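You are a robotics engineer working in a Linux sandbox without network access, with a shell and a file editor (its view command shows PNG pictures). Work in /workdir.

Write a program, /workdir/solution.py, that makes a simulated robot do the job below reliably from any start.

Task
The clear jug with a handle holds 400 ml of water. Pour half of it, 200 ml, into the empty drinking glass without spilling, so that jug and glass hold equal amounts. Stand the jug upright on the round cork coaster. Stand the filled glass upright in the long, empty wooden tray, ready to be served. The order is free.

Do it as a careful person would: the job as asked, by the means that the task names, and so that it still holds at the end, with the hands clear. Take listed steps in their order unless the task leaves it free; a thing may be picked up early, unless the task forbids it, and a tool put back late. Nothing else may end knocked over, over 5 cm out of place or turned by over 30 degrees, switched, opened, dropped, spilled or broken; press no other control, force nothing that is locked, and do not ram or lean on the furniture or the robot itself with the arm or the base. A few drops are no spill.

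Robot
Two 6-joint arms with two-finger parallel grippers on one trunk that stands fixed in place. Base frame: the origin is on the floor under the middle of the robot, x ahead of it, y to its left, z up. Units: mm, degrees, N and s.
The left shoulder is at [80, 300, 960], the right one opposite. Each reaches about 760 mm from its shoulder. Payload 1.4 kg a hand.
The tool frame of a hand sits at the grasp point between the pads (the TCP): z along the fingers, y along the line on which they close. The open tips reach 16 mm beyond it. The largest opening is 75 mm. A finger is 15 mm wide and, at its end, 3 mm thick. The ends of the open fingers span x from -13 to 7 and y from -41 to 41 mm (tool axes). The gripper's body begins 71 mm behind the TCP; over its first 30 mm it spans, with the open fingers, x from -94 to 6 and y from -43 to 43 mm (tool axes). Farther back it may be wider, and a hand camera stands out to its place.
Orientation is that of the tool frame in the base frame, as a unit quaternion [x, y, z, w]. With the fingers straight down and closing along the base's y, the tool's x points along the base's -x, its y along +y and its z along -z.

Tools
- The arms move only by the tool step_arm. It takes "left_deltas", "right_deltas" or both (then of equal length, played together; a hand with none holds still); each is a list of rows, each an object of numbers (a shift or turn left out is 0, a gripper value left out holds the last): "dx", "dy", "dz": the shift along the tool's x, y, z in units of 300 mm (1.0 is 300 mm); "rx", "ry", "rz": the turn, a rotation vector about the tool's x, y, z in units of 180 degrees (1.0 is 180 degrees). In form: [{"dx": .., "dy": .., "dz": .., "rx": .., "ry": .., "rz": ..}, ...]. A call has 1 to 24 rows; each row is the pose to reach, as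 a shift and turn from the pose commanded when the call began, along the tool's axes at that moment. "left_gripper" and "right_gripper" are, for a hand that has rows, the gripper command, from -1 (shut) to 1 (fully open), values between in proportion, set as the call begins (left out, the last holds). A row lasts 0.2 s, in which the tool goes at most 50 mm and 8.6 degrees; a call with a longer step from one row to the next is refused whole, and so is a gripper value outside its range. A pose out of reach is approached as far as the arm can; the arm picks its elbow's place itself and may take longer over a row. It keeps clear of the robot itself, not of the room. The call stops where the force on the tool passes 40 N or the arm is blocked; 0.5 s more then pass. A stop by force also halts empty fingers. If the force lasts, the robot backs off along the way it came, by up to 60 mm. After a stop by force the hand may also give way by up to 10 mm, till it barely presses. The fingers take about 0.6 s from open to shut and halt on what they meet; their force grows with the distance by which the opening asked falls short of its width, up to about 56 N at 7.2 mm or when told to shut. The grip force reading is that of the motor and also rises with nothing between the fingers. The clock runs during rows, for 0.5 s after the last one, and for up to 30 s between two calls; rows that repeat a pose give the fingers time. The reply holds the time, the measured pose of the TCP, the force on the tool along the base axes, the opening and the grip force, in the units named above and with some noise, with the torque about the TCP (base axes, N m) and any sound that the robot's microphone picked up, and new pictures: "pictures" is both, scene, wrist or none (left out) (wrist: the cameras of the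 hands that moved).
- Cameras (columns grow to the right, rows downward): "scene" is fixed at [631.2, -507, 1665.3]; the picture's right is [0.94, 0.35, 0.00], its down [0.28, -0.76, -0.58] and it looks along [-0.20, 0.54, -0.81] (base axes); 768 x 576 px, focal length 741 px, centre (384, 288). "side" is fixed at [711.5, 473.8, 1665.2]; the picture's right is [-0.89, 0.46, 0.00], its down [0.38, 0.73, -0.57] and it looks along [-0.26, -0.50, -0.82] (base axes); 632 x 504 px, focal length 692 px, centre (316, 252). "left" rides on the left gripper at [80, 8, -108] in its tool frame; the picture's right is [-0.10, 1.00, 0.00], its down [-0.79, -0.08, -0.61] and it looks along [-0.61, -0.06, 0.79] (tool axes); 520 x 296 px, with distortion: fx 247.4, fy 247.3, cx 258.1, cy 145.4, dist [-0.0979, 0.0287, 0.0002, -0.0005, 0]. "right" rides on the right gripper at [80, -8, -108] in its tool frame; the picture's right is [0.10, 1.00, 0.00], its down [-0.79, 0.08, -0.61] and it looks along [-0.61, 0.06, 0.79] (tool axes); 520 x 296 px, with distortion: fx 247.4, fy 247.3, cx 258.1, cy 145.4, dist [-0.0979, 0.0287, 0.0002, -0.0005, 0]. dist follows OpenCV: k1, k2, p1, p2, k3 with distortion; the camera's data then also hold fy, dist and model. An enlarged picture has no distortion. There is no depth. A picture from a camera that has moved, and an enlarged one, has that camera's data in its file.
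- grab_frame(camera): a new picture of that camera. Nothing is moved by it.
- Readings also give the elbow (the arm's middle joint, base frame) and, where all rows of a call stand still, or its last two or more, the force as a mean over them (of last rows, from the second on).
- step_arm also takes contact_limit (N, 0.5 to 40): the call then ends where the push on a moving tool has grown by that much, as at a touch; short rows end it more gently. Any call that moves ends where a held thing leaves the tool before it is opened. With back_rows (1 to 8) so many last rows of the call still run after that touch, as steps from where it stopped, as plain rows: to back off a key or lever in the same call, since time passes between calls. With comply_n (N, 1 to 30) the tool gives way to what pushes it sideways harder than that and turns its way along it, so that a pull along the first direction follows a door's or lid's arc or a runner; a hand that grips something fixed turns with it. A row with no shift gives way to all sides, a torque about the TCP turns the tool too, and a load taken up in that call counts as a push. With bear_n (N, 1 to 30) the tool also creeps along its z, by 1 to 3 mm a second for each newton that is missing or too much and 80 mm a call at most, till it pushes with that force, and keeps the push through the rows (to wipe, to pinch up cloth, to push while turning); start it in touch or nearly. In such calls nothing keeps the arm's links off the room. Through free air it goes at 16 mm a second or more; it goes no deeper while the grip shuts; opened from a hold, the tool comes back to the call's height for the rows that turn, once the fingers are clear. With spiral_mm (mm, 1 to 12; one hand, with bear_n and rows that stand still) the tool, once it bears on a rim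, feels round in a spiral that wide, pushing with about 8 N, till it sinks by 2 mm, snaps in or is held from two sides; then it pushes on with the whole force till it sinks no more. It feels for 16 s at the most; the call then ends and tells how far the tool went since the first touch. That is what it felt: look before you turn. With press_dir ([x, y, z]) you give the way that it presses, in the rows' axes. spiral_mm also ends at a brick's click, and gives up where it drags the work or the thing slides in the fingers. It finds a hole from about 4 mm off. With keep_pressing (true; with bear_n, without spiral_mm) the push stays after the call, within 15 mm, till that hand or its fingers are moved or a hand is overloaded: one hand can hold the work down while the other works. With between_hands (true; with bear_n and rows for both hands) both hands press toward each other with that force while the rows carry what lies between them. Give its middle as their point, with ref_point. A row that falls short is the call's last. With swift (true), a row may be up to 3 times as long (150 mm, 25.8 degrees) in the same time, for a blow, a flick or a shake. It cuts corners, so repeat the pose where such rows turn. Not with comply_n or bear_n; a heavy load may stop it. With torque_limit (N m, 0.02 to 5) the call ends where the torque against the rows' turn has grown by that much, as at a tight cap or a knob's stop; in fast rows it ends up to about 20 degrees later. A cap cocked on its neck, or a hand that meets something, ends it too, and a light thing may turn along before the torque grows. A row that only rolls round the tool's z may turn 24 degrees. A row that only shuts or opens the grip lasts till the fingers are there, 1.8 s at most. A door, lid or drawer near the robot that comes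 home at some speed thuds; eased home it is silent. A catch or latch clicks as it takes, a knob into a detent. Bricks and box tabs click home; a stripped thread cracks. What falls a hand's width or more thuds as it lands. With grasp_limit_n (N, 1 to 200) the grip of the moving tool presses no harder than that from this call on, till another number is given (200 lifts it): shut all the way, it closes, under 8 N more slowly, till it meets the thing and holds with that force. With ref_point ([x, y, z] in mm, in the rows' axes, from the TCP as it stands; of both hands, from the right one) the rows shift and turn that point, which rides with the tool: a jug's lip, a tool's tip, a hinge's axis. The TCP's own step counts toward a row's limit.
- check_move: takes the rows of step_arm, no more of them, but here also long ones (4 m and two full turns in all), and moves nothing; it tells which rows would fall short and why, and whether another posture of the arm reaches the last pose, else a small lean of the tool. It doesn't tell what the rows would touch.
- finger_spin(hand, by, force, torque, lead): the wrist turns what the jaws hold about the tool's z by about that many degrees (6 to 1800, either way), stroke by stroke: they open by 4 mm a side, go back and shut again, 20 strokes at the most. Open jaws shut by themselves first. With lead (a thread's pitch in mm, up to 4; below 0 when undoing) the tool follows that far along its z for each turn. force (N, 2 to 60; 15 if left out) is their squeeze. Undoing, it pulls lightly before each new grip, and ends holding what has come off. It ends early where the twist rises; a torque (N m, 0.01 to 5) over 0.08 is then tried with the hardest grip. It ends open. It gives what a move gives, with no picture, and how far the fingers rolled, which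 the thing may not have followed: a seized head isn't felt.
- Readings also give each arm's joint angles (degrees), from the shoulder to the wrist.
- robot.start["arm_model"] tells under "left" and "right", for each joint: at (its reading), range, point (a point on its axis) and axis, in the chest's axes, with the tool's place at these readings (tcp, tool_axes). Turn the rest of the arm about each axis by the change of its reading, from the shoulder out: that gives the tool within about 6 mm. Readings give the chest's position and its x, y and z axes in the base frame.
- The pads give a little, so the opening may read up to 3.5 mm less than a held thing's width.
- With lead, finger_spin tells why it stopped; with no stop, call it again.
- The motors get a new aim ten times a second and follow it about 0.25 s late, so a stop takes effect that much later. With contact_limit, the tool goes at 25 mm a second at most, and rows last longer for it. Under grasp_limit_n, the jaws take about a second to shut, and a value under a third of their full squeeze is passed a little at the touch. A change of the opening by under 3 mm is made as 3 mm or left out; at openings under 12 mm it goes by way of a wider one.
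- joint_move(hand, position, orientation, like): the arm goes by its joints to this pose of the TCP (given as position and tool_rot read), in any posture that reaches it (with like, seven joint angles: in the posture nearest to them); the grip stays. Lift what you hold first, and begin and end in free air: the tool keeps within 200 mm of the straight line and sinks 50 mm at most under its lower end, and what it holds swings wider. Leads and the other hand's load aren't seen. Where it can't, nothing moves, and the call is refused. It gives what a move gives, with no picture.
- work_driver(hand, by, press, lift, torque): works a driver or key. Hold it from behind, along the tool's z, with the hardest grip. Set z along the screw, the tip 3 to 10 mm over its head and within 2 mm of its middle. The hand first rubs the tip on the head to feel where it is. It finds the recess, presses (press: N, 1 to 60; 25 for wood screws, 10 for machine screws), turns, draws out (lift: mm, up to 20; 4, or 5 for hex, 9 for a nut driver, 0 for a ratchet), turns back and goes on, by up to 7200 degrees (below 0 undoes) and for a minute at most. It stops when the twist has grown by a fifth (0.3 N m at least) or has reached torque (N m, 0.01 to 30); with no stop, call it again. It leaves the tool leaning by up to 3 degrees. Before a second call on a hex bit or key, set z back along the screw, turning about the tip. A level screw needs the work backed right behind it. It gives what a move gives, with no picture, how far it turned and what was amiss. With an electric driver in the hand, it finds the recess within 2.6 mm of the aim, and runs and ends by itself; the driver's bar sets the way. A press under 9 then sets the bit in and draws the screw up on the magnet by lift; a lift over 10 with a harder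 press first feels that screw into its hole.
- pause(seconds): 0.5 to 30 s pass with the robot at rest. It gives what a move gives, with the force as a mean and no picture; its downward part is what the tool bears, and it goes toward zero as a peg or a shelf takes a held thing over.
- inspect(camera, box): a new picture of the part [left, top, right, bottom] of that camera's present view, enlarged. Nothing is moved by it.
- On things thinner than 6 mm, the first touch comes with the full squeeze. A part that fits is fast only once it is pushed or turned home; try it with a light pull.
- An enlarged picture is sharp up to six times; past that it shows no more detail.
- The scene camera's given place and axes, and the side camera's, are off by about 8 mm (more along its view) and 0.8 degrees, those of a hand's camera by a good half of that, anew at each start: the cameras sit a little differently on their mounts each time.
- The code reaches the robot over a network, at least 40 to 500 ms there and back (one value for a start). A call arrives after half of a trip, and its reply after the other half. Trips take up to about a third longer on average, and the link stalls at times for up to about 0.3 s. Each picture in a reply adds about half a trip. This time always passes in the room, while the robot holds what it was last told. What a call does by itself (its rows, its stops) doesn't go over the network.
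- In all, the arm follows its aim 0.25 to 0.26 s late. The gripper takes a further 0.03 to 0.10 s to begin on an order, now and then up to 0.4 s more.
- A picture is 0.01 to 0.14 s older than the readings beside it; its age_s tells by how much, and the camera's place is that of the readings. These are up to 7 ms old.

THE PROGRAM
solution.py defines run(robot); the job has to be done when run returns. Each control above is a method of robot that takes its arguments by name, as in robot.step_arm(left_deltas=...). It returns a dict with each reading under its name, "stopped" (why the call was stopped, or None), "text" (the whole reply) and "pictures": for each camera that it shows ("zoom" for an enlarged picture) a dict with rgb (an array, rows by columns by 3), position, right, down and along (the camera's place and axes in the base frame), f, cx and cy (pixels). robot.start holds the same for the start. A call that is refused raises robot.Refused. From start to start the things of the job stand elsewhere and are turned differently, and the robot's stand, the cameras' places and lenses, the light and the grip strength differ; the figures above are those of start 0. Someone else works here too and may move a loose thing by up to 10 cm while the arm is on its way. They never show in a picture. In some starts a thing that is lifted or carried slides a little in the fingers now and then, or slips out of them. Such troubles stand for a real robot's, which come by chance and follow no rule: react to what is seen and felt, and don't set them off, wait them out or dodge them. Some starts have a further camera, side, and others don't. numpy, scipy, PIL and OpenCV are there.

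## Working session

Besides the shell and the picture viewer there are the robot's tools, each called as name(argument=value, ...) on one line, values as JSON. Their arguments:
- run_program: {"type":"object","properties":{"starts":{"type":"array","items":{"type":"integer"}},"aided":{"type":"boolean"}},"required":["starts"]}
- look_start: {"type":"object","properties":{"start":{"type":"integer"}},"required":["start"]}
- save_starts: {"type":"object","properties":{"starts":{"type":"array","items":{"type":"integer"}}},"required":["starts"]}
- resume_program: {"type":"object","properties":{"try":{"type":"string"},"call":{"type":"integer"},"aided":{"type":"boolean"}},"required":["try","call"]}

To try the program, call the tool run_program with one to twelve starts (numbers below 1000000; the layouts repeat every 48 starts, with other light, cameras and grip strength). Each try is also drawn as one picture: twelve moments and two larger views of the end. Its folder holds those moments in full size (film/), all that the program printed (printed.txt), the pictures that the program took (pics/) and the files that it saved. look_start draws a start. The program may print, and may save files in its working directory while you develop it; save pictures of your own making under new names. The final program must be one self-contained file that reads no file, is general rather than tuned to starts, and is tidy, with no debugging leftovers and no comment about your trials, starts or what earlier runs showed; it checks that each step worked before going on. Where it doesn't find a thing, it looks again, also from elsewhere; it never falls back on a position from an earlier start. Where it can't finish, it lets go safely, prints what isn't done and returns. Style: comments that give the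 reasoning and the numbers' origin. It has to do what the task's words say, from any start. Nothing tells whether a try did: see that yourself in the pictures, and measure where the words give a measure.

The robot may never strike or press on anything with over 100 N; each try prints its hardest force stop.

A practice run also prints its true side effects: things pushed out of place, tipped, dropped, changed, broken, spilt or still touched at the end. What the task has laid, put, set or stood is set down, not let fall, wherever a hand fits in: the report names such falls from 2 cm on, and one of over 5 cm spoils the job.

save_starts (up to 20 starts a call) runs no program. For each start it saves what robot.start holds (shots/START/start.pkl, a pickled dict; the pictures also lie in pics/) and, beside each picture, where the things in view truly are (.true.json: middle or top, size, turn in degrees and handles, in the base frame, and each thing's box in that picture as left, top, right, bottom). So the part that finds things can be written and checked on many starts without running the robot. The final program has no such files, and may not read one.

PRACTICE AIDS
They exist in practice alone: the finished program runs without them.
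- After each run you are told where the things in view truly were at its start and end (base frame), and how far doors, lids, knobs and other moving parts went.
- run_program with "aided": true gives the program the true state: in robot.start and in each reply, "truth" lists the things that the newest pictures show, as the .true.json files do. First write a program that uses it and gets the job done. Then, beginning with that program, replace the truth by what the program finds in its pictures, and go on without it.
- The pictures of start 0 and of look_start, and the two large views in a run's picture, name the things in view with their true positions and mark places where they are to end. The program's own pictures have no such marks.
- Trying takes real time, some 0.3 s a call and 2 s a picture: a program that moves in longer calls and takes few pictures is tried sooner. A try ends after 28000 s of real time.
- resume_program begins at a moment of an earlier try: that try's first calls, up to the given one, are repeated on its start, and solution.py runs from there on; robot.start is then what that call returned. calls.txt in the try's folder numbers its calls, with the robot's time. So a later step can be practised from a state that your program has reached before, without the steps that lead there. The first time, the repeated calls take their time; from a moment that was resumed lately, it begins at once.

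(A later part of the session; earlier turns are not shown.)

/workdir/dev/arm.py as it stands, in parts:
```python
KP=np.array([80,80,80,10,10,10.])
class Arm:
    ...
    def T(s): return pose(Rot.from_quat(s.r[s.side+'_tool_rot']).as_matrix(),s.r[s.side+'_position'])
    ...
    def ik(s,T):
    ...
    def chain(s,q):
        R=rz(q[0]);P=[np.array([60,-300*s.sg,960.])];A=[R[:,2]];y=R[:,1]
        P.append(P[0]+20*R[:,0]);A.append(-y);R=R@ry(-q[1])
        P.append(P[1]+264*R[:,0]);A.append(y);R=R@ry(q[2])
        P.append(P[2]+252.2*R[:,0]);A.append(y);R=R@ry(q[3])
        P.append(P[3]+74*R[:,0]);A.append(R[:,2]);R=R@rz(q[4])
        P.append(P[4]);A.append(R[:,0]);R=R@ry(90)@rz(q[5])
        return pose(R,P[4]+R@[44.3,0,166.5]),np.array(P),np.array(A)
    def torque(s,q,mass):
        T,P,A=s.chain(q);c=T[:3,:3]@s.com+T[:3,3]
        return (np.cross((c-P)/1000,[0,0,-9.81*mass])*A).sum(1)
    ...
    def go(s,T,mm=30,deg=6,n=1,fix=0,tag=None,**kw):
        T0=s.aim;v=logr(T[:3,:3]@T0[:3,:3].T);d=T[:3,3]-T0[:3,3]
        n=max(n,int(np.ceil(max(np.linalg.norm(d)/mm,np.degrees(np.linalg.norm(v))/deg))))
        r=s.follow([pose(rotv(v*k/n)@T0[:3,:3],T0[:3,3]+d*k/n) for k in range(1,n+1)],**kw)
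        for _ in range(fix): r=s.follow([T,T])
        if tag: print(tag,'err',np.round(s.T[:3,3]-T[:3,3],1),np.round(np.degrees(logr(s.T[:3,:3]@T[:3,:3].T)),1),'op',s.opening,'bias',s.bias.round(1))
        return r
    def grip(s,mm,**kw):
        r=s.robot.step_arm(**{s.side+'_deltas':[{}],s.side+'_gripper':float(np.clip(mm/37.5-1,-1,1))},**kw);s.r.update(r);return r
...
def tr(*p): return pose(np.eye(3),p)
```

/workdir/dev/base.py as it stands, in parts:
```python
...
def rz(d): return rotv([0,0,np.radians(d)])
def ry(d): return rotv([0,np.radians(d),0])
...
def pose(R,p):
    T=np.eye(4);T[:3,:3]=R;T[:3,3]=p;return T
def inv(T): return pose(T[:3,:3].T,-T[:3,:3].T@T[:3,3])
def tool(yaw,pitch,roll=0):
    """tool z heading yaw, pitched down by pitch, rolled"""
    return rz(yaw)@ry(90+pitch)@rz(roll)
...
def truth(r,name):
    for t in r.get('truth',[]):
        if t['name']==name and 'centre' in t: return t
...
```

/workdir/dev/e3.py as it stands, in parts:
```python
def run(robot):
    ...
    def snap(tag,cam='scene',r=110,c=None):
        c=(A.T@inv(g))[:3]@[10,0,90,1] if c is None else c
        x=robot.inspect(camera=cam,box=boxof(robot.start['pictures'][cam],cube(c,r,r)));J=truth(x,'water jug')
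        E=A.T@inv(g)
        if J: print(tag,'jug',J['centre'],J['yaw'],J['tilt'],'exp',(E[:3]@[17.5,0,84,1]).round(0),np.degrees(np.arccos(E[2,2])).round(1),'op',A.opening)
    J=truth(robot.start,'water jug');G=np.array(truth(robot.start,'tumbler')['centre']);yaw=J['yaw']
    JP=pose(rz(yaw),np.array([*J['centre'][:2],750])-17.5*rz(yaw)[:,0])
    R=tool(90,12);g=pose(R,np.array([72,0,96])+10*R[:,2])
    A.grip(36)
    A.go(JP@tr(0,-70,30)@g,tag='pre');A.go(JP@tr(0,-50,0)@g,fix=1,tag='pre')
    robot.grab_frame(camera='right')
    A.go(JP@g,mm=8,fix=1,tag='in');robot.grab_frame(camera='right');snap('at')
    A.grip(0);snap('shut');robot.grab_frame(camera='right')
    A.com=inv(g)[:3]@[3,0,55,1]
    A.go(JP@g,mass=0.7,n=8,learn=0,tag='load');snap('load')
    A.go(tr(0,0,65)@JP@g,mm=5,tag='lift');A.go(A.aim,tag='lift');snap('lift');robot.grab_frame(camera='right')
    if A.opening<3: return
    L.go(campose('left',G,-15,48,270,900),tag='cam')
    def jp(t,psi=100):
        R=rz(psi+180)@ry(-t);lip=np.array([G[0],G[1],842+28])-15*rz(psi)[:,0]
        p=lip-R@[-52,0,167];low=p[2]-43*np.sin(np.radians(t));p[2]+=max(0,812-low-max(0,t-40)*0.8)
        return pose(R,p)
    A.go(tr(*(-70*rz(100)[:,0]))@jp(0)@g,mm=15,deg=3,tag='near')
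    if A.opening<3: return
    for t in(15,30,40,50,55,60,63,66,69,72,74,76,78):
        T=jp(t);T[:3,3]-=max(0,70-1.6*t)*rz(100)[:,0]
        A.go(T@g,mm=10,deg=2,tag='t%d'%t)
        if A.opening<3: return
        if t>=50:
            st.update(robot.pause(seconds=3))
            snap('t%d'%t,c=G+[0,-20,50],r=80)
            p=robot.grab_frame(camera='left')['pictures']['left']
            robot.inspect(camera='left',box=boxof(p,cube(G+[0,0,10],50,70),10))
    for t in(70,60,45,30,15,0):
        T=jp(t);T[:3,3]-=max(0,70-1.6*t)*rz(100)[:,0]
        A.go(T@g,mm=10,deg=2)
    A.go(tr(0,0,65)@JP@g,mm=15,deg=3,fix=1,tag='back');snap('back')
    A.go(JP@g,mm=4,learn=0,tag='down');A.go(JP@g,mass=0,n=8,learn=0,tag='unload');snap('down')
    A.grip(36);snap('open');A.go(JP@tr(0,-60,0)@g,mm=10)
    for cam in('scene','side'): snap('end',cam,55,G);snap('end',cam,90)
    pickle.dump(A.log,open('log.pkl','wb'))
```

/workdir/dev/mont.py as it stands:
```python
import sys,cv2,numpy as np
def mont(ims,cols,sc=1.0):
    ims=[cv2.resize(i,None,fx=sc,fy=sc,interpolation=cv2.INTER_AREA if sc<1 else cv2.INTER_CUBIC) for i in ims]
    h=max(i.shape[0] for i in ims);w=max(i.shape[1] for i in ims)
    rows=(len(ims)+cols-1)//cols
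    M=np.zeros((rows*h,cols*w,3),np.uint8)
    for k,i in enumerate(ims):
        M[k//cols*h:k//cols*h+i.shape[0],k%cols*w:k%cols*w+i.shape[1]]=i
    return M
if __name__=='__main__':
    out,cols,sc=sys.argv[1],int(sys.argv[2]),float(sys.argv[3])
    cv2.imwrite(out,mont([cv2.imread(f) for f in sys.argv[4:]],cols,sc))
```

run_program(starts=[4], aided=true)

```text
start 4: the program ran to its end; ended at 77 s after 43 calls; force stops 1, the hardest at 40 N; side effects: none; picture: runs/011_start4/film.png
truly, at the start (base frame, mm): water jug middle [661.0, -234.0, 834.0], turned 58.0 degrees; tumbler middle [527.0, 21.0, 796.0], turned -179.0 degrees; coaster top [402.0, -22.0, 756.0], turned 119.0 degrees; string tray top [734.0, 18.0, 754.0], turned -170.0 degrees; practice notebook middle [520.0, 300.0, 758.0], turned -84.0 degrees; pencil middle [490.0, 415.0, 756.0], turned 7.0 degrees; coaster middle [402.0, -22.0, 753.0], turned 119.0 degrees; mahogany ukulele middle [527.0, 720.0, 789.0], turned -26.0 degrees; computer mouse middle [780.0, 245.0, 771.0], turned -80.0 degrees; desk pad middle [644.0, 604.0, 751.0], turned -90.0 degrees; desk lamp arm middle [727.0, 305.0, 1181.0], turned to 0.1 degrees (shut -25.0, open 30.0)
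truly, at the end (base frame, mm): water jug middle [661.0, -234.0, 834.0], turned 58.0 degrees; tumbler middle [527.0, 21.0, 796.0], turned -179.0 degrees; coaster top [402.0, -22.0, 756.0], turned 119.0 degrees; string tray top [734.0, 18.0, 754.0], turned -170.0 degrees; practice notebook middle [520.0, 300.0, 758.0], turned -84.0 degrees; pencil middle [490.0, 415.0, 756.0], turned 7.0 degrees; coaster middle [402.0, -22.0, 753.0], turned 119.0 degrees; string tray middle [734.0, 18.0, 770.0], turned -170.0 degrees; mahogany ukulele middle [527.0, 720.0, 789.0], turned -26.0 degrees; computer mouse middle [780.0, 245.0, 771.0], turned -80.0 degrees; desk pad middle [644.0, 604.0, 751.0], turned -90.0 degrees; desk lamp arm middle [727.0, 305.0, 1181.0], turned to 0.1 degrees (shut -25.0, open 30.0)
truly, parts that move: desk lamp arm turns from -25 (shut) to 30 (open) degrees: 0.1 at the start, 0.1 to 0.1 on the way, 0.1 at the end; desk lamp button slides from 0 (shut) to 3 (open) mm: -0 at the start, -0 to -0 on the way, -0 at the end; middle desk drawer unit drawer slides from 0 (shut) to 455 (open) mm: 0 at the start, 0 to 0 on the way, 0 at the end
STOP stopped in row 4 (right hand): the force on the tool passed 
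STOP stopped in row 6 (right hand): the arm was blocked (hand on 
radial [(112, [-104.0, -31.0, -108.0], [-0.1, -8.2, 3.0, 13.8, 0.9, 0.1], [-10.7, -3.9, 27.6]), (120, [-112.0, -33.0, -112.0], [-0.1, -8.6, 3.3, 14.5, 1.0, 0.0], [-9.0, -2.7, 27.6])] STOP at 128
radial [(70, [-55.0, -18.0, -74.0], [0.0, -5.7, 2.3, 5.9, -0.4, -0.4], [-10.3, -2.8, 24.8]), (105, [-86.0, -29.0, -97.0], [-0.1, -7.2, 3.1, 10.7, -0.2, -0.4], [-11.0, -4.0, 27.1])] no stop
tang [(128, [-102.0, -3.0, -93.0], [-0.2, -7.9, 5.1, 7.1, 15.1, 0.2], [0.6, 1.3, 28.9]), (136, [-111.0, -5.0, -97.0], [-0.2, -8.4, 5.6, 7.6, 16.0, 0.2], [0.0, 0.7, 30.7])] no stop
```

```bash
cd /workdir; cat > dev/e4.py <<'E'
def run(robot):
    st=dict(robot.start);A=Arm(robot,'right',st)
    J=truth(robot.start,'water jug');yaw=J['yaw']
    JP=pose(rz(yaw),np.array([*J['centre'][:2],750])-17.5*rz(yaw)[:,0])
    R=tool(90,12);g=pose(R,np.array([72,0,96])+10*R[:,2])
    A.grip(36)
    A.go(JP@tr(0,-70,30)@g);A.go(JP@tr(0,-50,0)@g,fix=1)
    A.go(JP@g,mm=8,fix=1);A.grip(0)
    A.com=inv(g)[:3]@[3,0,55,1]
    H=tr(0,0,40)@JP@g
    f=open('blk.txt','w');cnt=[0]
    def mv(T,n,mass=None,learn=0,tag=''):
        t=st['clock'];c0=A.cmd.copy();m0=A.T.copy();r=A.go(T,n=n,mm=99,deg=99,mass=mass,learn=learn);cnt[0]+=1
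        e=A.cmd[:3,3]-A.T[:3,3]
        print(cnt[0],tag,'n',n,'STOP' if r['stopped'] else 'ok','C-M',e.round(0),round(np.linalg.norm(e)),'dq',(A.ik(A.cmd)[0]-A.ik(A.T)[0]).round(1),'F',st['right_wrist_force'],'z',A.T[2,3],file=f,flush=True)
        if r['stopped']: print(r['stopped']);raise StopIteration
    try:
        mv(A.aim,8,0.7);mv(H,10,0.8)
        print(truth(robot.grab_frame(camera='scene'),'water jug'))
        for k in range(10): mv(H,1,tag='still')
        for k in range(1,11): mv(tr(0,0,2*k)@H,1,tag='up')
        for k in range(9,-1,-1): mv(tr(0,0,2*k)@H,1,tag='dn')
        for d in(10,20,30,40,50,60,70):
            for n in(12,4,2):
                if d/n<30: mv(tr(0,d,0)@H,n,tag='y+%d'%d);mv(H,n,tag='y-%d'%d)
        for k in range(1,11): mv(tr(4*k,0,0)@H,1,tag='x')
    except StopIteration: pass
E
cat dev/base.py dev/arm.py dev/e4.py > solution.py
```

```text
(no output)
```

run_program(starts=[14], aided=true)

```text
start 14: the program ran to its end; ended at 34 s after 33 calls; force stops 0; side effects: water jug is still touched; picture: runs/012_start14/film.png
truly, at the start (base frame, mm): water jug middle [542.0, -100.0, 834.0], turned -73.0 degrees; tumbler middle [542.0, 123.0, 796.0], turned -36.0 degrees; coaster top [400.0, -155.0, 756.0], turned -71.0 degrees; string tray top [700.0, -17.0, 754.0], turned -88.0 degrees; practice notebook middle [470.0, 350.0, 758.0], turned -84.0 degrees; coaster middle [400.0, -155.0, 753.0], turned -71.0 degrees; pencil middle [440.0, 465.0, 756.0], turned 7.0 degrees; computer mouse middle [730.0, 295.0, 771.0], turned -80.0 degrees; mahogany ukulele middle [477.0, 770.0, 789.0], turned -26.0 degrees; desk lamp arm middle [677.0, 355.0, 1181.0], turned to 0.1 degrees (shut -25.0, open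 30.0); desk pad middle [594.0, 654.0, 751.0], turned -90.0 degrees; string tray middle [700.0, -17.0, 770.0], turned -88.0 degrees
truly, at the end (base frame, mm): water jug middle [525.0, -108.0, 843.0], turned -67.0 degrees; tumbler middle [542.0, 123.0, 796.0], turned -36.0 degrees; coaster top [400.0, -155.0, 756.0], turned -71.0 degrees; string tray top [700.0, -17.0, 754.0], turned -88.0 degrees; practice notebook middle [470.0, 350.0, 758.0], turned -84.0 degrees; coaster middle [400.0, -155.0, 753.0], turned -71.0 degrees; pencil middle [440.0, 465.0, 756.0], turned 7.0 degrees; string tray middle [700.0, -17.0, 770.0], turned -88.0 degrees; computer mouse middle [730.0, 295.0, 771.0], turned -80.0 degrees; mahogany ukulele middle [477.0, 770.0, 789.0], turned -26.0 degrees; desk lamp button middle [910.0, 10.0, 773.0], slid to -0.0 (shut 0.0, open 3.0); desk lamp arm middle [677.0, 355.0, 1181.0], turned to 0.1 degrees (shut -25.0, open 30.0); desk pad middle [594.0, 654.0, 751.0], turned -90.0 degrees; desk lamp middle [960.0, -10.0, 940.0], turned -90.0 degrees
truly, parts that move: desk lamp arm turns from -25 (shut) to 30 (open) degrees: 0.1 at the start, 0.1 to 0.1 on the way, 0.1 at the end; desk lamp button slides from 0 (shut) to 3 (open) mm: -0 at the start, -0 to -0 on the way, -0 at the end
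{'name': 'water jug', 'centre': [542.0, -99.0, 860.0], 'size': [140.0, 95.0, 168.0], 'yaw': -68.0, 'tilt': 6, 'foot_top_z': [767.0, 952.0], 'handles': [[566.0, -156.0, 889.0]]}
STOP stopped in row 1 (right hand): the arm was blocked; the comm
stopped in row 1 (right hand): the arm was blocked; the commanded pose is now the measured one
```

```bash
cd /workdir; sed -n '1,3p;11,40p' runs/012_start14/blk.txt | cut -c1-130
```

```text
1  n 8 ok C-M [18.  8. 57.] 60 dq [ 0.2  1.9 -1.7 -7.  -0.   0.4] F [-2.2, -2.0, -6.5] z 852.4
2  n 10 ok C-M [19. 11. 85.] 88 dq [ 0.1  3.8 -1.8 -9.2  0.8  3. ] F [2.8, 0.8, -9.2] z 877.1
3 still n 1 ok C-M [19. 11. 85.] 87 dq [ 0.1  3.8 -1.9 -9.1  0.7  3. ] F [3.1, 1.1, -11.8] z 877.2
11 still n 1 ok C-M [19. 11. 84.] 87 dq [ 0.1  3.7 -1.9 -9.1  0.8  3. ] F [3.1, 0.4, -10.5] z 877.3
12 still n 1 ok C-M [19. 11. 84.] 87 dq [ 0.1  3.7 -1.9 -9.1  0.8  3. ] F [3.3, -0.1, -11.0] z 877.3
13 up n 1 ok C-M [20. 11. 87.] 89 dq [ 0.1  4.  -1.9 -9.   0.7  3. ] F [2.7, 0.1, -12.8] z 877.3
14 up n 1 ok C-M [19. 12. 87.] 90 dq [ 0.1  4.  -1.9 -9.   0.9  3. ] F [1.5, 0.7, -13.5] z 879.4
15 up n 1 ok C-M [19. 11. 88.] 91 dq [ 0.1  4.1 -1.9 -9.   0.8  2.9] F [1.7, 0.0, -11.8] z 880.3
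16 up n 1 ok C-M [20. 11. 88.] 91 dq [ 0.   4.1 -2.  -9.1  0.9  3. ] F [2.4, 0.7, -12.6] z 881.9
17 up n 1 ok C-M [20. 11. 89.] 92 dq [ 0.   4.2 -2.  -9.2  0.9  3. ] F [2.7, 0.7, -13.5] z 883.0
18 up n 1 ok C-M [20. 12. 90.] 93 dq [ 0.1  4.3 -2.1 -9.   0.8  3. ] F [5.1, 1.1, -13.1] z 884.3
19 up n 1 ok C-M [20. 11. 89.] 91 dq [ 0.   3.9 -2.1 -9.2  0.9  3. ] F [2.0, 0.2, -12.4] z 888.1
20 up n 1 ok C-M [20. 12. 89.] 91 dq [ 0.1  3.9 -2.1 -9.2  0.8  3. ] F [0.6, -0.2, -12.2] z 890.2
21 up n 1 ok C-M [20. 11. 91.] 94 dq [ 0.1  4.2 -2.2 -9.   0.8  3.1] F [0.3, -0.2, -12.1] z 889.9
22 up n 1 ok C-M [20. 11. 91.] 94 dq [ 0.   4.2 -2.3 -9.   0.8  3. ] F [0.1, -0.9, -11.9] z 892.0
23 dn n 1 ok C-M [20. 11. 89.] 92 dq [ 0.1  3.8 -2.2 -9.4  0.8  3.1] F [1.0, 0.4, -11.3] z 892.0
24 dn n 1 ok C-M [20. 12. 87.] 90 dq [ 0.1  3.4 -2.2 -9.9  0.8  3.1] F [1.9, -0.1, -10.0] z 891.9
25 dn n 1 STOP C-M [0. 0. 0.] 0 dq [0. 0. 0. 0. 0. 0.] F [0.8, -0.2, -1.8] z 857.5
```

```bash
cd /workdir; cat > dev/ws4.py <<'E'
import sys;sys.path.insert(0,'dev')
from base import *
exec(open('dev/arm.py').read())
st=pickle.load(open('shots/0/start.pkl','rb'))
class Rb: start=st
A=Arm(Rb,'right',dict(st))
LO=np.array([-140,-28,-11.7,-101.7,-88,-118]);HI=np.array([140,178,161,74.2,88,118])
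def ev(JP,g,m):
    T=JP@g;q,sl=A.ik(T);A.com=inv(g)[:3]@[3,0,55,1]
    qc=q-np.degrees(A.torque(q,m)/KP)
    return min(np.minimum(q-LO,HI-q).min(),np.minimum(qc-LO,HI-qc).min(),sl/2),np.linalg.norm(A.chain(qc)[0][:3,3]-A.chain(q)[0][:3,3])
def gx(p0): R=tool(180,p0);return pose(R,np.array([80,0,112])+16*R[:,2])
def jugpose(G,psi,tilt,z=842):
    R=rz(psi+180)@ry(-tilt);lip=np.array([G[0],G[1],z+20])-15*rz(psi)[:,0]
    p=lip-R@[-52,0,167];low=p[2]-43*np.sin(np.radians(tilt))
    p[2]+=max(0,775-low)
    return pose(R,p)
if __name__=='__main__':
  print(A.ik(A.T)[0],st['right_joint angles'])
  for p0 in(10,20,30,40):
    print('stand p0',p0,'rows: jug radial; cols: spout heading off radial 0..90 (margin/sag)')
    for r in(300,350,400,450,500,550,600):
        print(r,' '.join('%3d/%3d'%ev(pose(rz(a+180),[60+r,-300,770]),gx(p0),0.7) for a in range(0,91,15)))
  for p0 in(10,20,30):
    print('pour p0',p0,'rows: glass radial; cols heading off radial 0..90: worst margin over tilt 45..80 / 45..88')
    for r in(300,350,400,425,450,475):
        print(r,' '.join('%3d/%3d'%tuple(min(ev(jugpose((60+r,-300),a,t),gx(p0),0.55)[0] for t in np.linspace(45,e,8)) for e in(80,88)) for a in range(0,91,15)))
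E
python3 dev/ws4.py
```

```text
[-0.26431266 63.21753198 79.46758852 73.86287985 -0.45877415 -0.14926899] [-0.3, 26.7, 0.0, 93.4, 60.0, 90.4, -0.2]
stand p0 10 rows: jug radial; cols: spout heading off radial 0..90 (margin/sag)
300 -17/ 75 -16/ 37   0/ 22   0/ 30 -29/ 19 -48/ 22 -63/ 29
350 -11/ 62  -6/ 49   4/ 29   2/ 29 -16/ 26 -50/ 23 -70/ 29
400   0/ 68   3/ 57  13/ 38   8/ 29   0/ 35 -52/ 26 -83/ 30
450  11/ 73  15/ 64  24/ 46  13/ 33   0/ 41 -57/ 30 -92/ 30
500  23/ 78  26/ 70  35/ 54  17/ 40   0/ 43 -70/ 35 -90/ 30
550  35/ 84  38/ 77  40/ 61  20/ 47   2/ 46 -63/ 38 -88/ 29
600  42/ 90  46/ 83  42/ 69  22/ 54   4/ 50 -55/ 41 -86/ 30
stand p0 20 rows: jug radial; cols: spout heading off radial 0..90 (margin/sag)
300 -10/ 72  -6/ 52   6/ 31  10/ 30  -7/ 25 -32/ 24 -49/ 28
350  -4/ 69   0/ 57  11/ 38  12/ 32   4/ 31 -30/ 27 -53/ 29
400   5/ 71   9/ 61  19/ 44  16/ 35  10/ 36 -30/ 31 -62/ 31
450  16/ 74  20/ 66  29/ 51  19/ 39  10/ 40 -31/ 36 -77/ 33
500  28/ 78  31/ 71  40/ 57  22/ 45  11/ 44 -38/ 41 -73/ 33
550  40/ 83  43/ 77  43/ 64  25/ 51  12/ 48 -44/ 43 -70/ 34
600  53/ 88  57/ 83  44/ 70  26/ 57  13/ 53 -39/ 45 -75/ 34
stand p0 30 rows: jug radial; cols: spout heading off radial 0..90 (margin/sag)
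300  -1/ 67   1/ 54  12/ 36  21/ 30   4/ 26 -18/ 25 -36/ 27
350   4/ 67   8/ 58  18/ 42  24/ 33  13/ 30 -16/ 28 -39/ 28
400  13/ 69  17/ 62  26/ 47  26/ 37  19/ 34 -15/ 31 -45/ 31
450  24/ 72  27/ 66  36/ 53  29/ 42  21/ 38 -17/ 36 -64/ 34
500  36/ 75  39/ 70  46/ 58  31/ 47  20/ 43 -24/ 40 -61/ 35
550  48/ 80  51/ 75  48/ 64  32/ 53  16/ 47 -37/ 43 -58/ 35
600  62/ 85  65/ 80  49/ 70  33/ 59   7/ 52 -32/ 44 -67/ 36
stand p0 40 rows: jug radial; cols: spout heading off radial 0..90 (margin/sag)
300   6/ 60   9/ 52  18/ 38  30/ 30  11/ 25  -8/ 24 -24/ 25
350  13/ 62  16/ 56  25/ 43  35/ 34  16/ 29  -6/ 26 -26/ 27
400  23/ 64  25/ 59  34/ 48  37/ 38  18/ 33  -7/ 30 -31/ 29
450  33/ 66  36/ 62  44/ 52  39/ 43  18/ 37 -10/ 34 -42/ 33
500  45/ 70  48/ 66  53/ 57  40/ 47  15/ 41 -17/ 38 -52/ 34
550  58/ 74  61/ 70  54/ 62  37/ 52   9/ 46 -33/ 40 -49/ 34
600  63/ 78  60/ 75  50/ 67  30/ 57  -4/ 50 -30/ 41 -60/ 35
pour p0 10 rows: glass radial; cols heading off radial 0..90: worst margin over tilt 45..80 / 45..88
300 -14/-24 -14/-24 -14/-22 -13/-20 -12/-18 -19/-19 -30/-30
350 -15/-26 -14/-26 -14/-25 -14/-23 -14/-20 -19/-19 -33/-33
400 -17/-31 -17/-31 -17/-30 -17/-28 -18/-25 -21/-22 -40/-40
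425 -19/-35 -19/-35 -19/-34 -20/-32 -21/-29 -22/-26 -48/-48
450 -22/-41 -22/-41 -23/-40 -23/-38 -25/-35 -26/-32 -55/-55
475 -26/-56 -26/-55 -27/-54 -28/-52 -31/-50 -35/-47 -53/-53
pour p0 20 rows: glass radial; cols heading off radial 0..90: worst margin over tilt 45..80 / 45..88
300 -23/-33 -22/-32 -21/-30 -19/-27 -16/-22 -13/-17 -21/-21
350 -25/-37 -24/-36 -23/-34 -21/-30 -18/-25 -14/-19 -23/-23
400 -29/-44 -29/-44 -27/-41 -25/-37 -22/-31 -19/-25 -29/-29
425 -32/-51 -32/-50 -31/-47 -29/-42 -26/-36 -23/-29 -35/-35
450 -37/-65 -37/-64 -35/-62 -33/-53 -31/-44 -28/-35 -49/-49
475 -44/-64 -44/-63 -43/-61 -41/-58 -39/-54 -37/-49 -48/-48
pour p0 30 rows: glass radial; cols heading off radial 0..90: worst margin over tilt 45..80 / 45..88
300 -31/-42 -31/-41 -28/-38 -24/-33 -19/-27 -13/-19 -13/-13
350 -35/-47 -34/-46 -32/-43 -28/-38 -22/-31 -16/-22 -16/-16
400 -41/-58 -40/-57 -38/-53 -34/-46 -28/-38 -21/-28 -21/-21
425 -46/-73 -45/-72 -42/-63 -38/-54 -32/-44 -25/-32 -26/-26
450 -54/-72 -53/-71 -50/-69 -45/-65 -38/-60 -30/-39 -33/-33
475 -65/-71 -64/-70 -62/-68 -58/-64 -53/-59 -41/-52 -44/-44
```

```bash
cd /workdir; sed -i 's/-101.7,-88/-74.2,-88/; s/161,74.2/161,101.7/' dev/ws4.py; python3 dev/ws4.py | grep -v '^ *$' | awk 'NR>1' | sed -n '1,16p;33,60p'
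```

```text
stand p0 10 rows: jug radial; cols: spout heading off radial 0..90 (margin/sag)
300 -17/ 75 -16/ 37   0/ 22   0/ 30 -29/ 19 -42/ 22 -48/ 29
350 -24/ 62 -10/ 49   4/ 29   2/ 29 -12/ 26 -37/ 23 -46/ 29
400 -12/ 68  -5/ 57  13/ 38   8/ 29   0/ 35 -32/ 26 -55/ 30
450  -4/ 73   0/ 64  14/ 46  13/ 33   0/ 41 -30/ 30 -64/ 30
500   1/ 78   6/ 70  18/ 54  17/ 40   0/ 43 -43/ 35 -62/ 30
550   8/ 84  12/ 77  23/ 61  20/ 47   2/ 46 -35/ 38 -61/ 29
600  15/ 90  18/ 83  29/ 69  22/ 54   4/ 50 -44/ 41 -84/ 30
stand p0 20 rows: jug radial; cols: spout heading off radial 0..90 (margin/sag)
300 -10/ 72  -6/ 52   6/ 31  10/ 30  -4/ 25 -24/ 24 -35/ 28
350  -4/ 69   0/ 57  11/ 38  12/ 32  11/ 31 -17/ 27 -31/ 29
400   5/ 71   9/ 61  19/ 44  16/ 35  10/ 36  -9/ 31 -34/ 31
450  16/ 74  20/ 66  29/ 51  19/ 39  10/ 40  -4/ 36 -49/ 33
500  25/ 78  29/ 71  40/ 57  22/ 45  11/ 44 -11/ 41 -46/ 33
550  30/ 83  34/ 77  43/ 64  25/ 51  12/ 48 -17/ 43 -53/ 34
600  35/ 88  39/ 83  44/ 70  26/ 57  13/ 53 -34/ 45 -75/ 34
pour p0 10 rows: glass radial; cols heading off radial 0..90: worst margin over tilt 45..80 / 45..88
300  12/  2  12/  3  13/  4  13/  6  14/  9   1/  1 -10/-10
350  12/  0  12/  1  12/  2  12/  4  13/  6   6/  6  -6/ -6
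400  10/ -4  10/ -3   9/ -2   9/  0   9/  1   6/  4 -12/-12
425   7/ -8   7/ -7   7/ -6   7/ -4   6/ -2   4/  0 -20/-20
450   5/-14   4/-13   4/-12   3/-10   2/ -8   0/ -5 -27/-27
475   1/-28   0/-28   0/-27  -1/-25  -3/-22  -7/-19 -26/-26
pour p0 20 rows: glass radial; cols heading off radial 0..90: worst margin over tilt 45..80 / 45..88
300   4/ -6   4/ -5   6/ -3   8/  0  11/  4   8/  8  -4/ -4
350   2/-10   2/ -9   4/ -7   6/ -3   9/  1  12/  7   0/  0
400  -2/-17  -1/-16   0/-14   1/ -9   4/ -4   7/  2  -2/ -2
425  -5/-23  -5/-22  -3/-19  -1/-15   1/ -9   4/ -1  -7/ -7
450 -10/-37  -9/-37  -8/-35  -6/-25  -3/-17  -1/ -8 -22/-22
475 -17/-36 -17/-36 -15/-34 -14/-31 -12/-26 -10/-21 -20/-20
pour p0 30 rows: glass radial; cols heading off radial 0..90: worst margin over tilt 45..80 / 45..88
300  -4/-14  -3/-13  -1/-10   2/ -6   7/  0  13/  7   1/  1
350  -7/-20  -7/-19  -4/-16   0/-11   4/ -3  11/  4   5/  5
400 -14/-31 -13/-29 -10/-25  -6/-19   0/-10   5/  0   5/  5
425 -19/-46 -18/-45 -15/-36 -11/-27  -5/-16   2/ -5   1/  1
450 -27/-45 -26/-44 -22/-42 -17/-38 -11/-32  -3/-12  -5/ -5
475 -37/-44 -36/-43 -34/-41 -31/-37 -26/-31 -14/-24 -16/-16
```

```bash
cd /workdir; python3 - <<'E'
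s=open('dev/e3.py').read()
s=s.replace("psi=100","psi=80").replace("rz(100)","rz(80)")
s=s.replace("A.go(tr(0,0,65)@JP@g,mm=5,tag='lift');A.go(A.aim,tag='lift');","A.go(tr(0,0,30)@JP@g,mm=5,mass=0.75,learn=0,tag='lift');A.go(tr(-40,10,40)@JP@pose(rz(-27),[0,0,0])@g,mm=4,deg=1.5,tag='lift');")
s=s.replace("A.go(tr(0,0,65)@JP@g,mm=15,deg=3,fix=1,tag='back');snap('back')","JP=tr(-40,10,0)@JP@pose(rz(-27),[0,0,0]);A.go(tr(0,0,35)@JP@g,mm=10,deg=3,fix=1,tag='back');snap('back')")
s=s.replace("812-low-max(0,t-40)*0.8","790-low").replace("if A.opening<3: return","if A.opening<3 or A.mass==0: return")
s=s.replace("A.go(T@g,mm=10,deg=2,tag='t%d'%t)","A.go(T@g,mm=10,deg=2,mass=0.75-0.2*np.clip((t-62)/16,0,1))")
s=s.replace("'op',A.opening)","'op',A.opening,'sag',np.linalg.norm(A.cmd[:3,3]-A.T[:3,3]).round())")
s=s.replace(",tag='pre'","").replace("tag='in'","").replace("fix=1,)","fix=1)").replace(",tag='load'","").replace(",tag='cam'","").replace(",tag='down'","").replace(",tag='unload'","")
open('dev/e3.py','w').write(s)
E
cat dev/base.py dev/arm.py dev/e3.py > solution.py
```

```text
(no output)
```

run_program(starts=[14], aided=true)

```text
start 14: the program crashed; ended at 50 s after 44 calls; force stops 0; side effects: water jug tipped; water jug is still touched; picture: runs/013_start14/film.png
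truly, at the start (base frame, mm): water jug middle [542.0, -100.0, 834.0], turned -73.0 degrees; tumbler middle [542.0, 123.0, 796.0], turned -36.0 degrees; coaster top [400.0, -155.0, 756.0], turned -71.0 degrees; string tray top [700.0, -17.0, 754.0], turned -88.0 degrees; practice notebook middle [470.0, 350.0, 758.0], turned -84.0 degrees; coaster middle [400.0, -155.0, 753.0], turned -71.0 degrees; pencil middle [440.0, 465.0, 756.0], turned 7.0 degrees; computer mouse middle [730.0, 295.0, 771.0], turned -80.0 degrees; mahogany ukulele middle [477.0, 770.0, 789.0], turned -26.0 degrees; desk lamp arm middle [677.0, 355.0, 1181.0], turned to 0.1 degrees (shut -25.0, open 30.0); desk pad middle [594.0, 654.0, 751.0], turned -90.0 degrees; string tray middle [700.0, -17.0, 770.0], turned -88.0 degrees
truly, at the end (base frame, mm): water jug middle [527.0, -1.0, 878.0], turned -88.0 degrees; tumbler middle [542.0, 123.0, 796.0], turned -36.0 degrees; coaster top [400.0, -155.0, 756.0], turned -71.0 degrees; string tray top [700.0, -17.0, 754.0], turned -88.0 degrees; practice notebook middle [470.0, 350.0, 758.0], turned -84.0 degrees; string tray middle [700.0, -17.0, 770.0], turned -88.0 degrees; coaster middle [400.0, -155.0, 753.0], turned -71.0 degrees; pencil middle [440.0, 465.0, 756.0], turned 7.0 degrees; computer mouse middle [730.0, 295.0, 771.0], turned -80.0 degrees; desk lamp button middle [910.0, 10.0, 773.0], slid to -0.0 (shut 0.0, open 3.0); desk lamp middle [960.0, -10.0, 940.0], turned -90.0 degrees
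truly, parts that move: desk lamp arm turns from -25 (shut) to 30 (open) degrees: 0.1 at the start, 0.1 to 0.1 on the way, 0.1 at the end; desk lamp button slides from 0 (shut) to 3 (open) mm: -0 at the start, -0 to -0 on the way, -0 at the end
0.0
at jug [545.0, -101.0, 834.0] -69.0 0 exp [ 543. -101.  834.] 0.1 op 35.9 sag 4.0
shut jug [545.0, -96.0, 837.0] -68.0 3 exp [545. -97. 842.] 2.1 op 14.7 sag 9.0
load jug [545.0, -95.0, 837.0] -68.0 3 exp [547. -96. 845.] 2.6 op 14.7 sag 58.0
lift err [  1.5   1.3 -12.2] [-0.5  1.3 -0.1] op 14.7 bias [ 0.3 -0.6 -0.7  0.4 -0.1 -0.4]
lift err [ 2.3  2.5 -9.8] [-1.8  1.   0.6] op 14.7 bias [ 0.2  1.5  0.4  0.6 -0.4  1. ]
lift jug [496.0, -87.0, 852.0] -94.0 9 exp [495. -88. 862.] 2.1 op 14.7 sag 74.0
near err [-4.2 -2.7  6.7] [ 0.1 -0.   0.4] op 14.7 bias [ 0.2 -0.5 -1.1  0.1 -0.7  1. ]
t50 jug [524.0, 1.0, 877.0] -89.0 56 exp [520.   1. 889.] 49.9 op 14.7 sag 46.0
t55 jug [526.0, -1.0, 878.0] -87.0 62 exp [521.  -0. 890.] 55.0 op 14.7 sag 43.0
!! right hand out of reach, approached as far as the arm can: row 1 (row 1: the arm would meet the other arm; short by 3.0 mm and 1.0 degrees)
t60 jug [527.0, -1.0, 878.0] -88.0 62 exp [522.   0. 890.] 55.3 op 14.7 sag 43.0
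!! right hand out of reach, approached as far as the arm can: row 1 (row 1: the arm would meet the other arm; short by 9.0 mm and 6.0 degrees)
t63 jug [527.0, -1.0, 878.0] -88.0 62 exp [522.   0. 890.] 55.3 op 14.7 sag 51.0
Traceback (most recent call last):
  File "solution.py", line 200, in run
    A.go(T@g,mm=10,deg=2,mass=0.75-0.2*np.clip((t-62)/16,0,1))
    ~~~~^^^^^^^^^^^^^^^^^^^^^^^^^^^^^^^^^^^^^^^^^^^^^^^^^^^^^^
  File "solution.py", line 161, in go
    r=s.follow([pose(rotv(v*k/n)@T0[:3,:3],T0[:3,3]+d*k/n) for k in range(1,n+1)],**kw)
  File "solution.py", line 150, in follow
    r=s.robot.step_arm(**{s.side+'_deltas':rows},**kw);s.r.update(r);s.cmd=C
Refused: row 1 steps farther than a row can; nothing moved
```

```bash
cd /workdir/runs/013_start14; ls pics/*.png | xargs -n1 basename | tail -9 | tr '\n' ' '; python3 - <<'E'
import sys,glob,cv2,numpy as np;sys.path.insert(0,'/workdir/dev')
from mont import mont
z=sorted(glob.glob('pics/*.png'))[-3:]
f=sorted(glob.glob('film/*.png'))[-1]
a=[cv2.resize(cv2.imread(f),(600,450)),cv2.resize(cv2.imread(z[0]),(600,450))]
b=[cv2.resize(cv2.imread(x)[::-1,::-1],(600,342)) for x in z[1:]]
cv2.imwrite('/workdir/view/m1.png',np.vstack([np.hstack(a),np.hstack(b)]))
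E
```

```text
037_zoom.png 038_left.png 039_zoom.png 043_zoom.png 044_left.png 045_zoom.png 048_zoom.png 049_left.png 050_zoom.png 
```

View /workdir/view/m1.png

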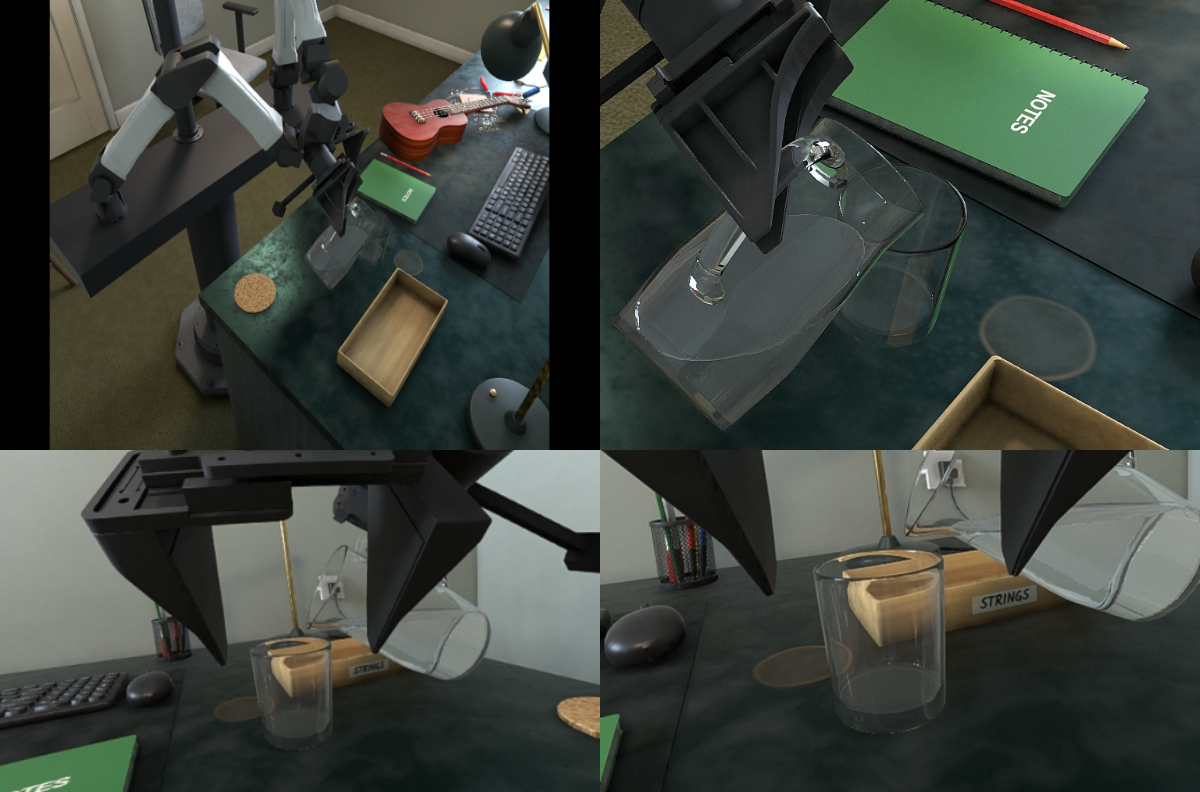

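```bash
cd /workdir; sed -i "s/campose('left',G,-15,48,270,900)/campose('left',G,-48,55,230,925)/; s/for t in(15,30,40,50,55,60,63,66,69,72,74,76,78)/for t in(15,30,40,50,56,59,62,64,66,68,70,72)/; s/for t in(70,60,45/for t in(60,45/; s/if t>=50:/if t>=56:/; s/(t-62)\/16/(t-57)\/15/" dev/e3.py; cat dev/base.py dev/arm.py dev/e3.py > solution.py
```

```text
(no output)
```

run_program(starts=[14], aided=true)

```text
start 14: the program ran to its end; ended at 94 s after 82 calls; force stops 0; side effects: none; picture: runs/014_start14/film.png
truly, at the start (base frame, mm): water jug middle [542.0, -100.0, 834.0], turned -73.0 degrees; tumbler middle [542.0, 123.0, 796.0], turned -36.0 degrees; coaster top [400.0, -155.0, 756.0], turned -71.0 degrees; string tray top [700.0, -17.0, 754.0], turned -88.0 degrees; practice notebook middle [470.0, 350.0, 758.0], turned -84.0 degrees; coaster middle [400.0, -155.0, 753.0], turned -71.0 degrees; pencil middle [440.0, 465.0, 756.0], turned 7.0 degrees; computer mouse middle [730.0, 295.0, 771.0], turned -80.0 degrees; mahogany ukulele middle [477.0, 770.0, 789.0], turned -26.0 degrees; desk lamp arm middle [677.0, 355.0, 1181.0], turned to 0.1 degrees (shut -25.0, open 30.0); desk pad middle [594.0, 654.0, 751.0], turned -90.0 degrees; string tray middle [700.0, -17.0, 770.0], turned -88.0 degrees
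truly, at the end (base frame, mm): water jug middle [503.0, -96.0, 834.0], turned -88.0 degrees; tumbler middle [542.0, 123.0, 796.0], turned -36.0 degrees; coaster top [400.0, -155.0, 756.0], turned -71.0 degrees; string tray top [700.0, -17.0, 754.0], turned -88.0 degrees; coaster middle [400.0, -155.0, 753.0], turned -71.0 degrees; practice notebook middle [470.0, 350.0, 758.0], turned -84.0 degrees; string tray middle [700.0, -17.0, 770.0], turned -88.0 degrees; pencil middle [440.0, 465.0, 756.0], turned 7.0 degrees; computer mouse middle [730.0, 295.0, 771.0], turned -80.0 degrees; desk lamp arm middle [677.0, 355.0, 1181.0], turned to 0.1 degrees (shut -25.0, open 30.0)
truly, parts that move: desk lamp arm turns from -25 (shut) to 30 (open) degrees: 0.1 at the start, 0.1 to 0.1 on the way, 0.1 at the end; desk lamp button slides from 0 (shut) to 3 (open) mm: -0 at the start, -0 to -0 on the way, -0 at the end
0.0
at jug [545.0, -101.0, 834.0] -69.0 0 exp [ 544. -101.  834.] 0.4 op 36.1 sag 5.0
shut jug [546.0, -95.0, 837.0] -68.0 3 exp [546. -96. 843.] 2.9 op 14.3 sag 10.0
load jug [546.0, -95.0, 838.0] -67.0 4 exp [547. -95. 847.] 3.3 op 14.3 sag 56.0
lift err [  1.8   2.2 -11.9] [-0.   1.2  0.2] op 14.3 bias [ 0.2 -0.5 -0.8  0.8  0.3 -0.1]
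lift err [ 2.2  2.9 -9.3] [-1.2  1.3  1. ] op 14.3 bias [ 0.3  1.2  0.2  0.2 -0.6  0.6]
lift jug [496.0, -86.0, 852.0] -93.0 9 exp [495. -88. 864.] 1.7 op 14.3 sag 74.0
near err [-4.  -1.9  5.3] [ 0.1 -0.2 -0.1] op 14.3 bias [ 0.1 -0.3 -0.8 -0.  -0.3  0.6]
t56 jug [525.0, 1.0, 874.0] -86.0 64 exp [521.   3. 886.] 56.2 op 14.3 sag 44.0
t59 jug [527.0, 0.0, 875.0] -85.0 67 exp [522.   2. 887.] 59.0 op 14.3 sag 42.0
t62 jug [526.0, 2.0, 881.0] -83.0 70 exp [521.   5. 893.] 61.9 op 14.3 sag 38.0
t64 jug [527.0, 2.0, 885.0] -83.0 71 exp [522.   5. 897.] 63.8 op 14.3 sag 36.0
t66 jug [527.0, 5.0, 888.0] -81.0 73 exp [521.   8. 900.] 65.3 op 14.3 sag 34.0
t68 jug [527.0, 4.0, 893.0] -77.0 76 exp [522.   7. 904.] 68.2 op 14.3 sag 32.0
t70 jug [527.0, 6.0, 896.0] -75.0 78 exp [521.   9. 907.] 70.1 op 14.3 sag 29.0
t72 jug [528.0, 5.0, 899.0] -72.0 80 exp [522.   8. 910.] 71.8 op 14.1 sag 29.0
back err [ 1.1 -0.4  1.5] [ 0.2 -0.   0.1] op 14.1 bias [ 0.2  0.8  0.3 -1.  -0.3 -0.3]
back jug [496.0, -88.0, 860.0] -94.0 8 exp [495. -91. 871.] 0.2 op 14.1 sag 56.0
down jug [499.0, -86.0, 840.0] -94.0 6 exp [496. -89. 847.] 2.1 op 14.1 sag 4.0
open jug [504.0, -96.0, 835.0] -88.0 1 exp [496. -91. 846.] 1.9 op 35.9 sag 4.0
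end jug [503.0, -96.0, 834.0] -88.0 0 exp [436. -80. 836.] 0.5 op 36.1 sag 5.0
end jug [503.0, -96.0, 834.0] -88.0 0 exp [436. -80. 836.] 0.5 op 36.1 sag 5.0
end jug [503.0, -96.0, 834.0] -88.0 0 exp [436. -80. 836.] 0.5 op 36.1 sag 5.0
end jug [503.0, -96.0, 834.0] -88.0 0 exp [436. -80. 836.] 0.5 op 36.1 sag 5.0
```

```bash
cd /workdir/runs/014_start14; python3 - <<'E'
import sys,glob,cv2,json,numpy as np;sys.path.insert(0,'/workdir/dev')
from mont import mont
z=[f for f in sorted(glob.glob('pics/*zoom.png'))]
w=[f for f in z if cv2.imread(f).shape[1]==520]
e=z[-4:]
a=mont([cv2.imread(f)[::-1,::-1][:,90:440] for f in w],4)
b=mont([cv2.resize(cv2.imread(f),(350,263)) for f in e],4)
cv2.imwrite('/workdir/view/m1.png',np.vstack([a,b]));print(w,e)
E
```

```text
['pics/035_zoom.png', 'pics/041_zoom.png', 'pics/046_zoom.png', 'pics/052_zoom.png', 'pics/058_zoom.png', 'pics/064_zoom.png', 'pics/069_zoom.png', 'pics/075_zoom.png'] ['pics/094_zoom.png', 'pics/095_zoom.png', 'pics/096_zoom.png', 'pics/097_zoom.png']
```

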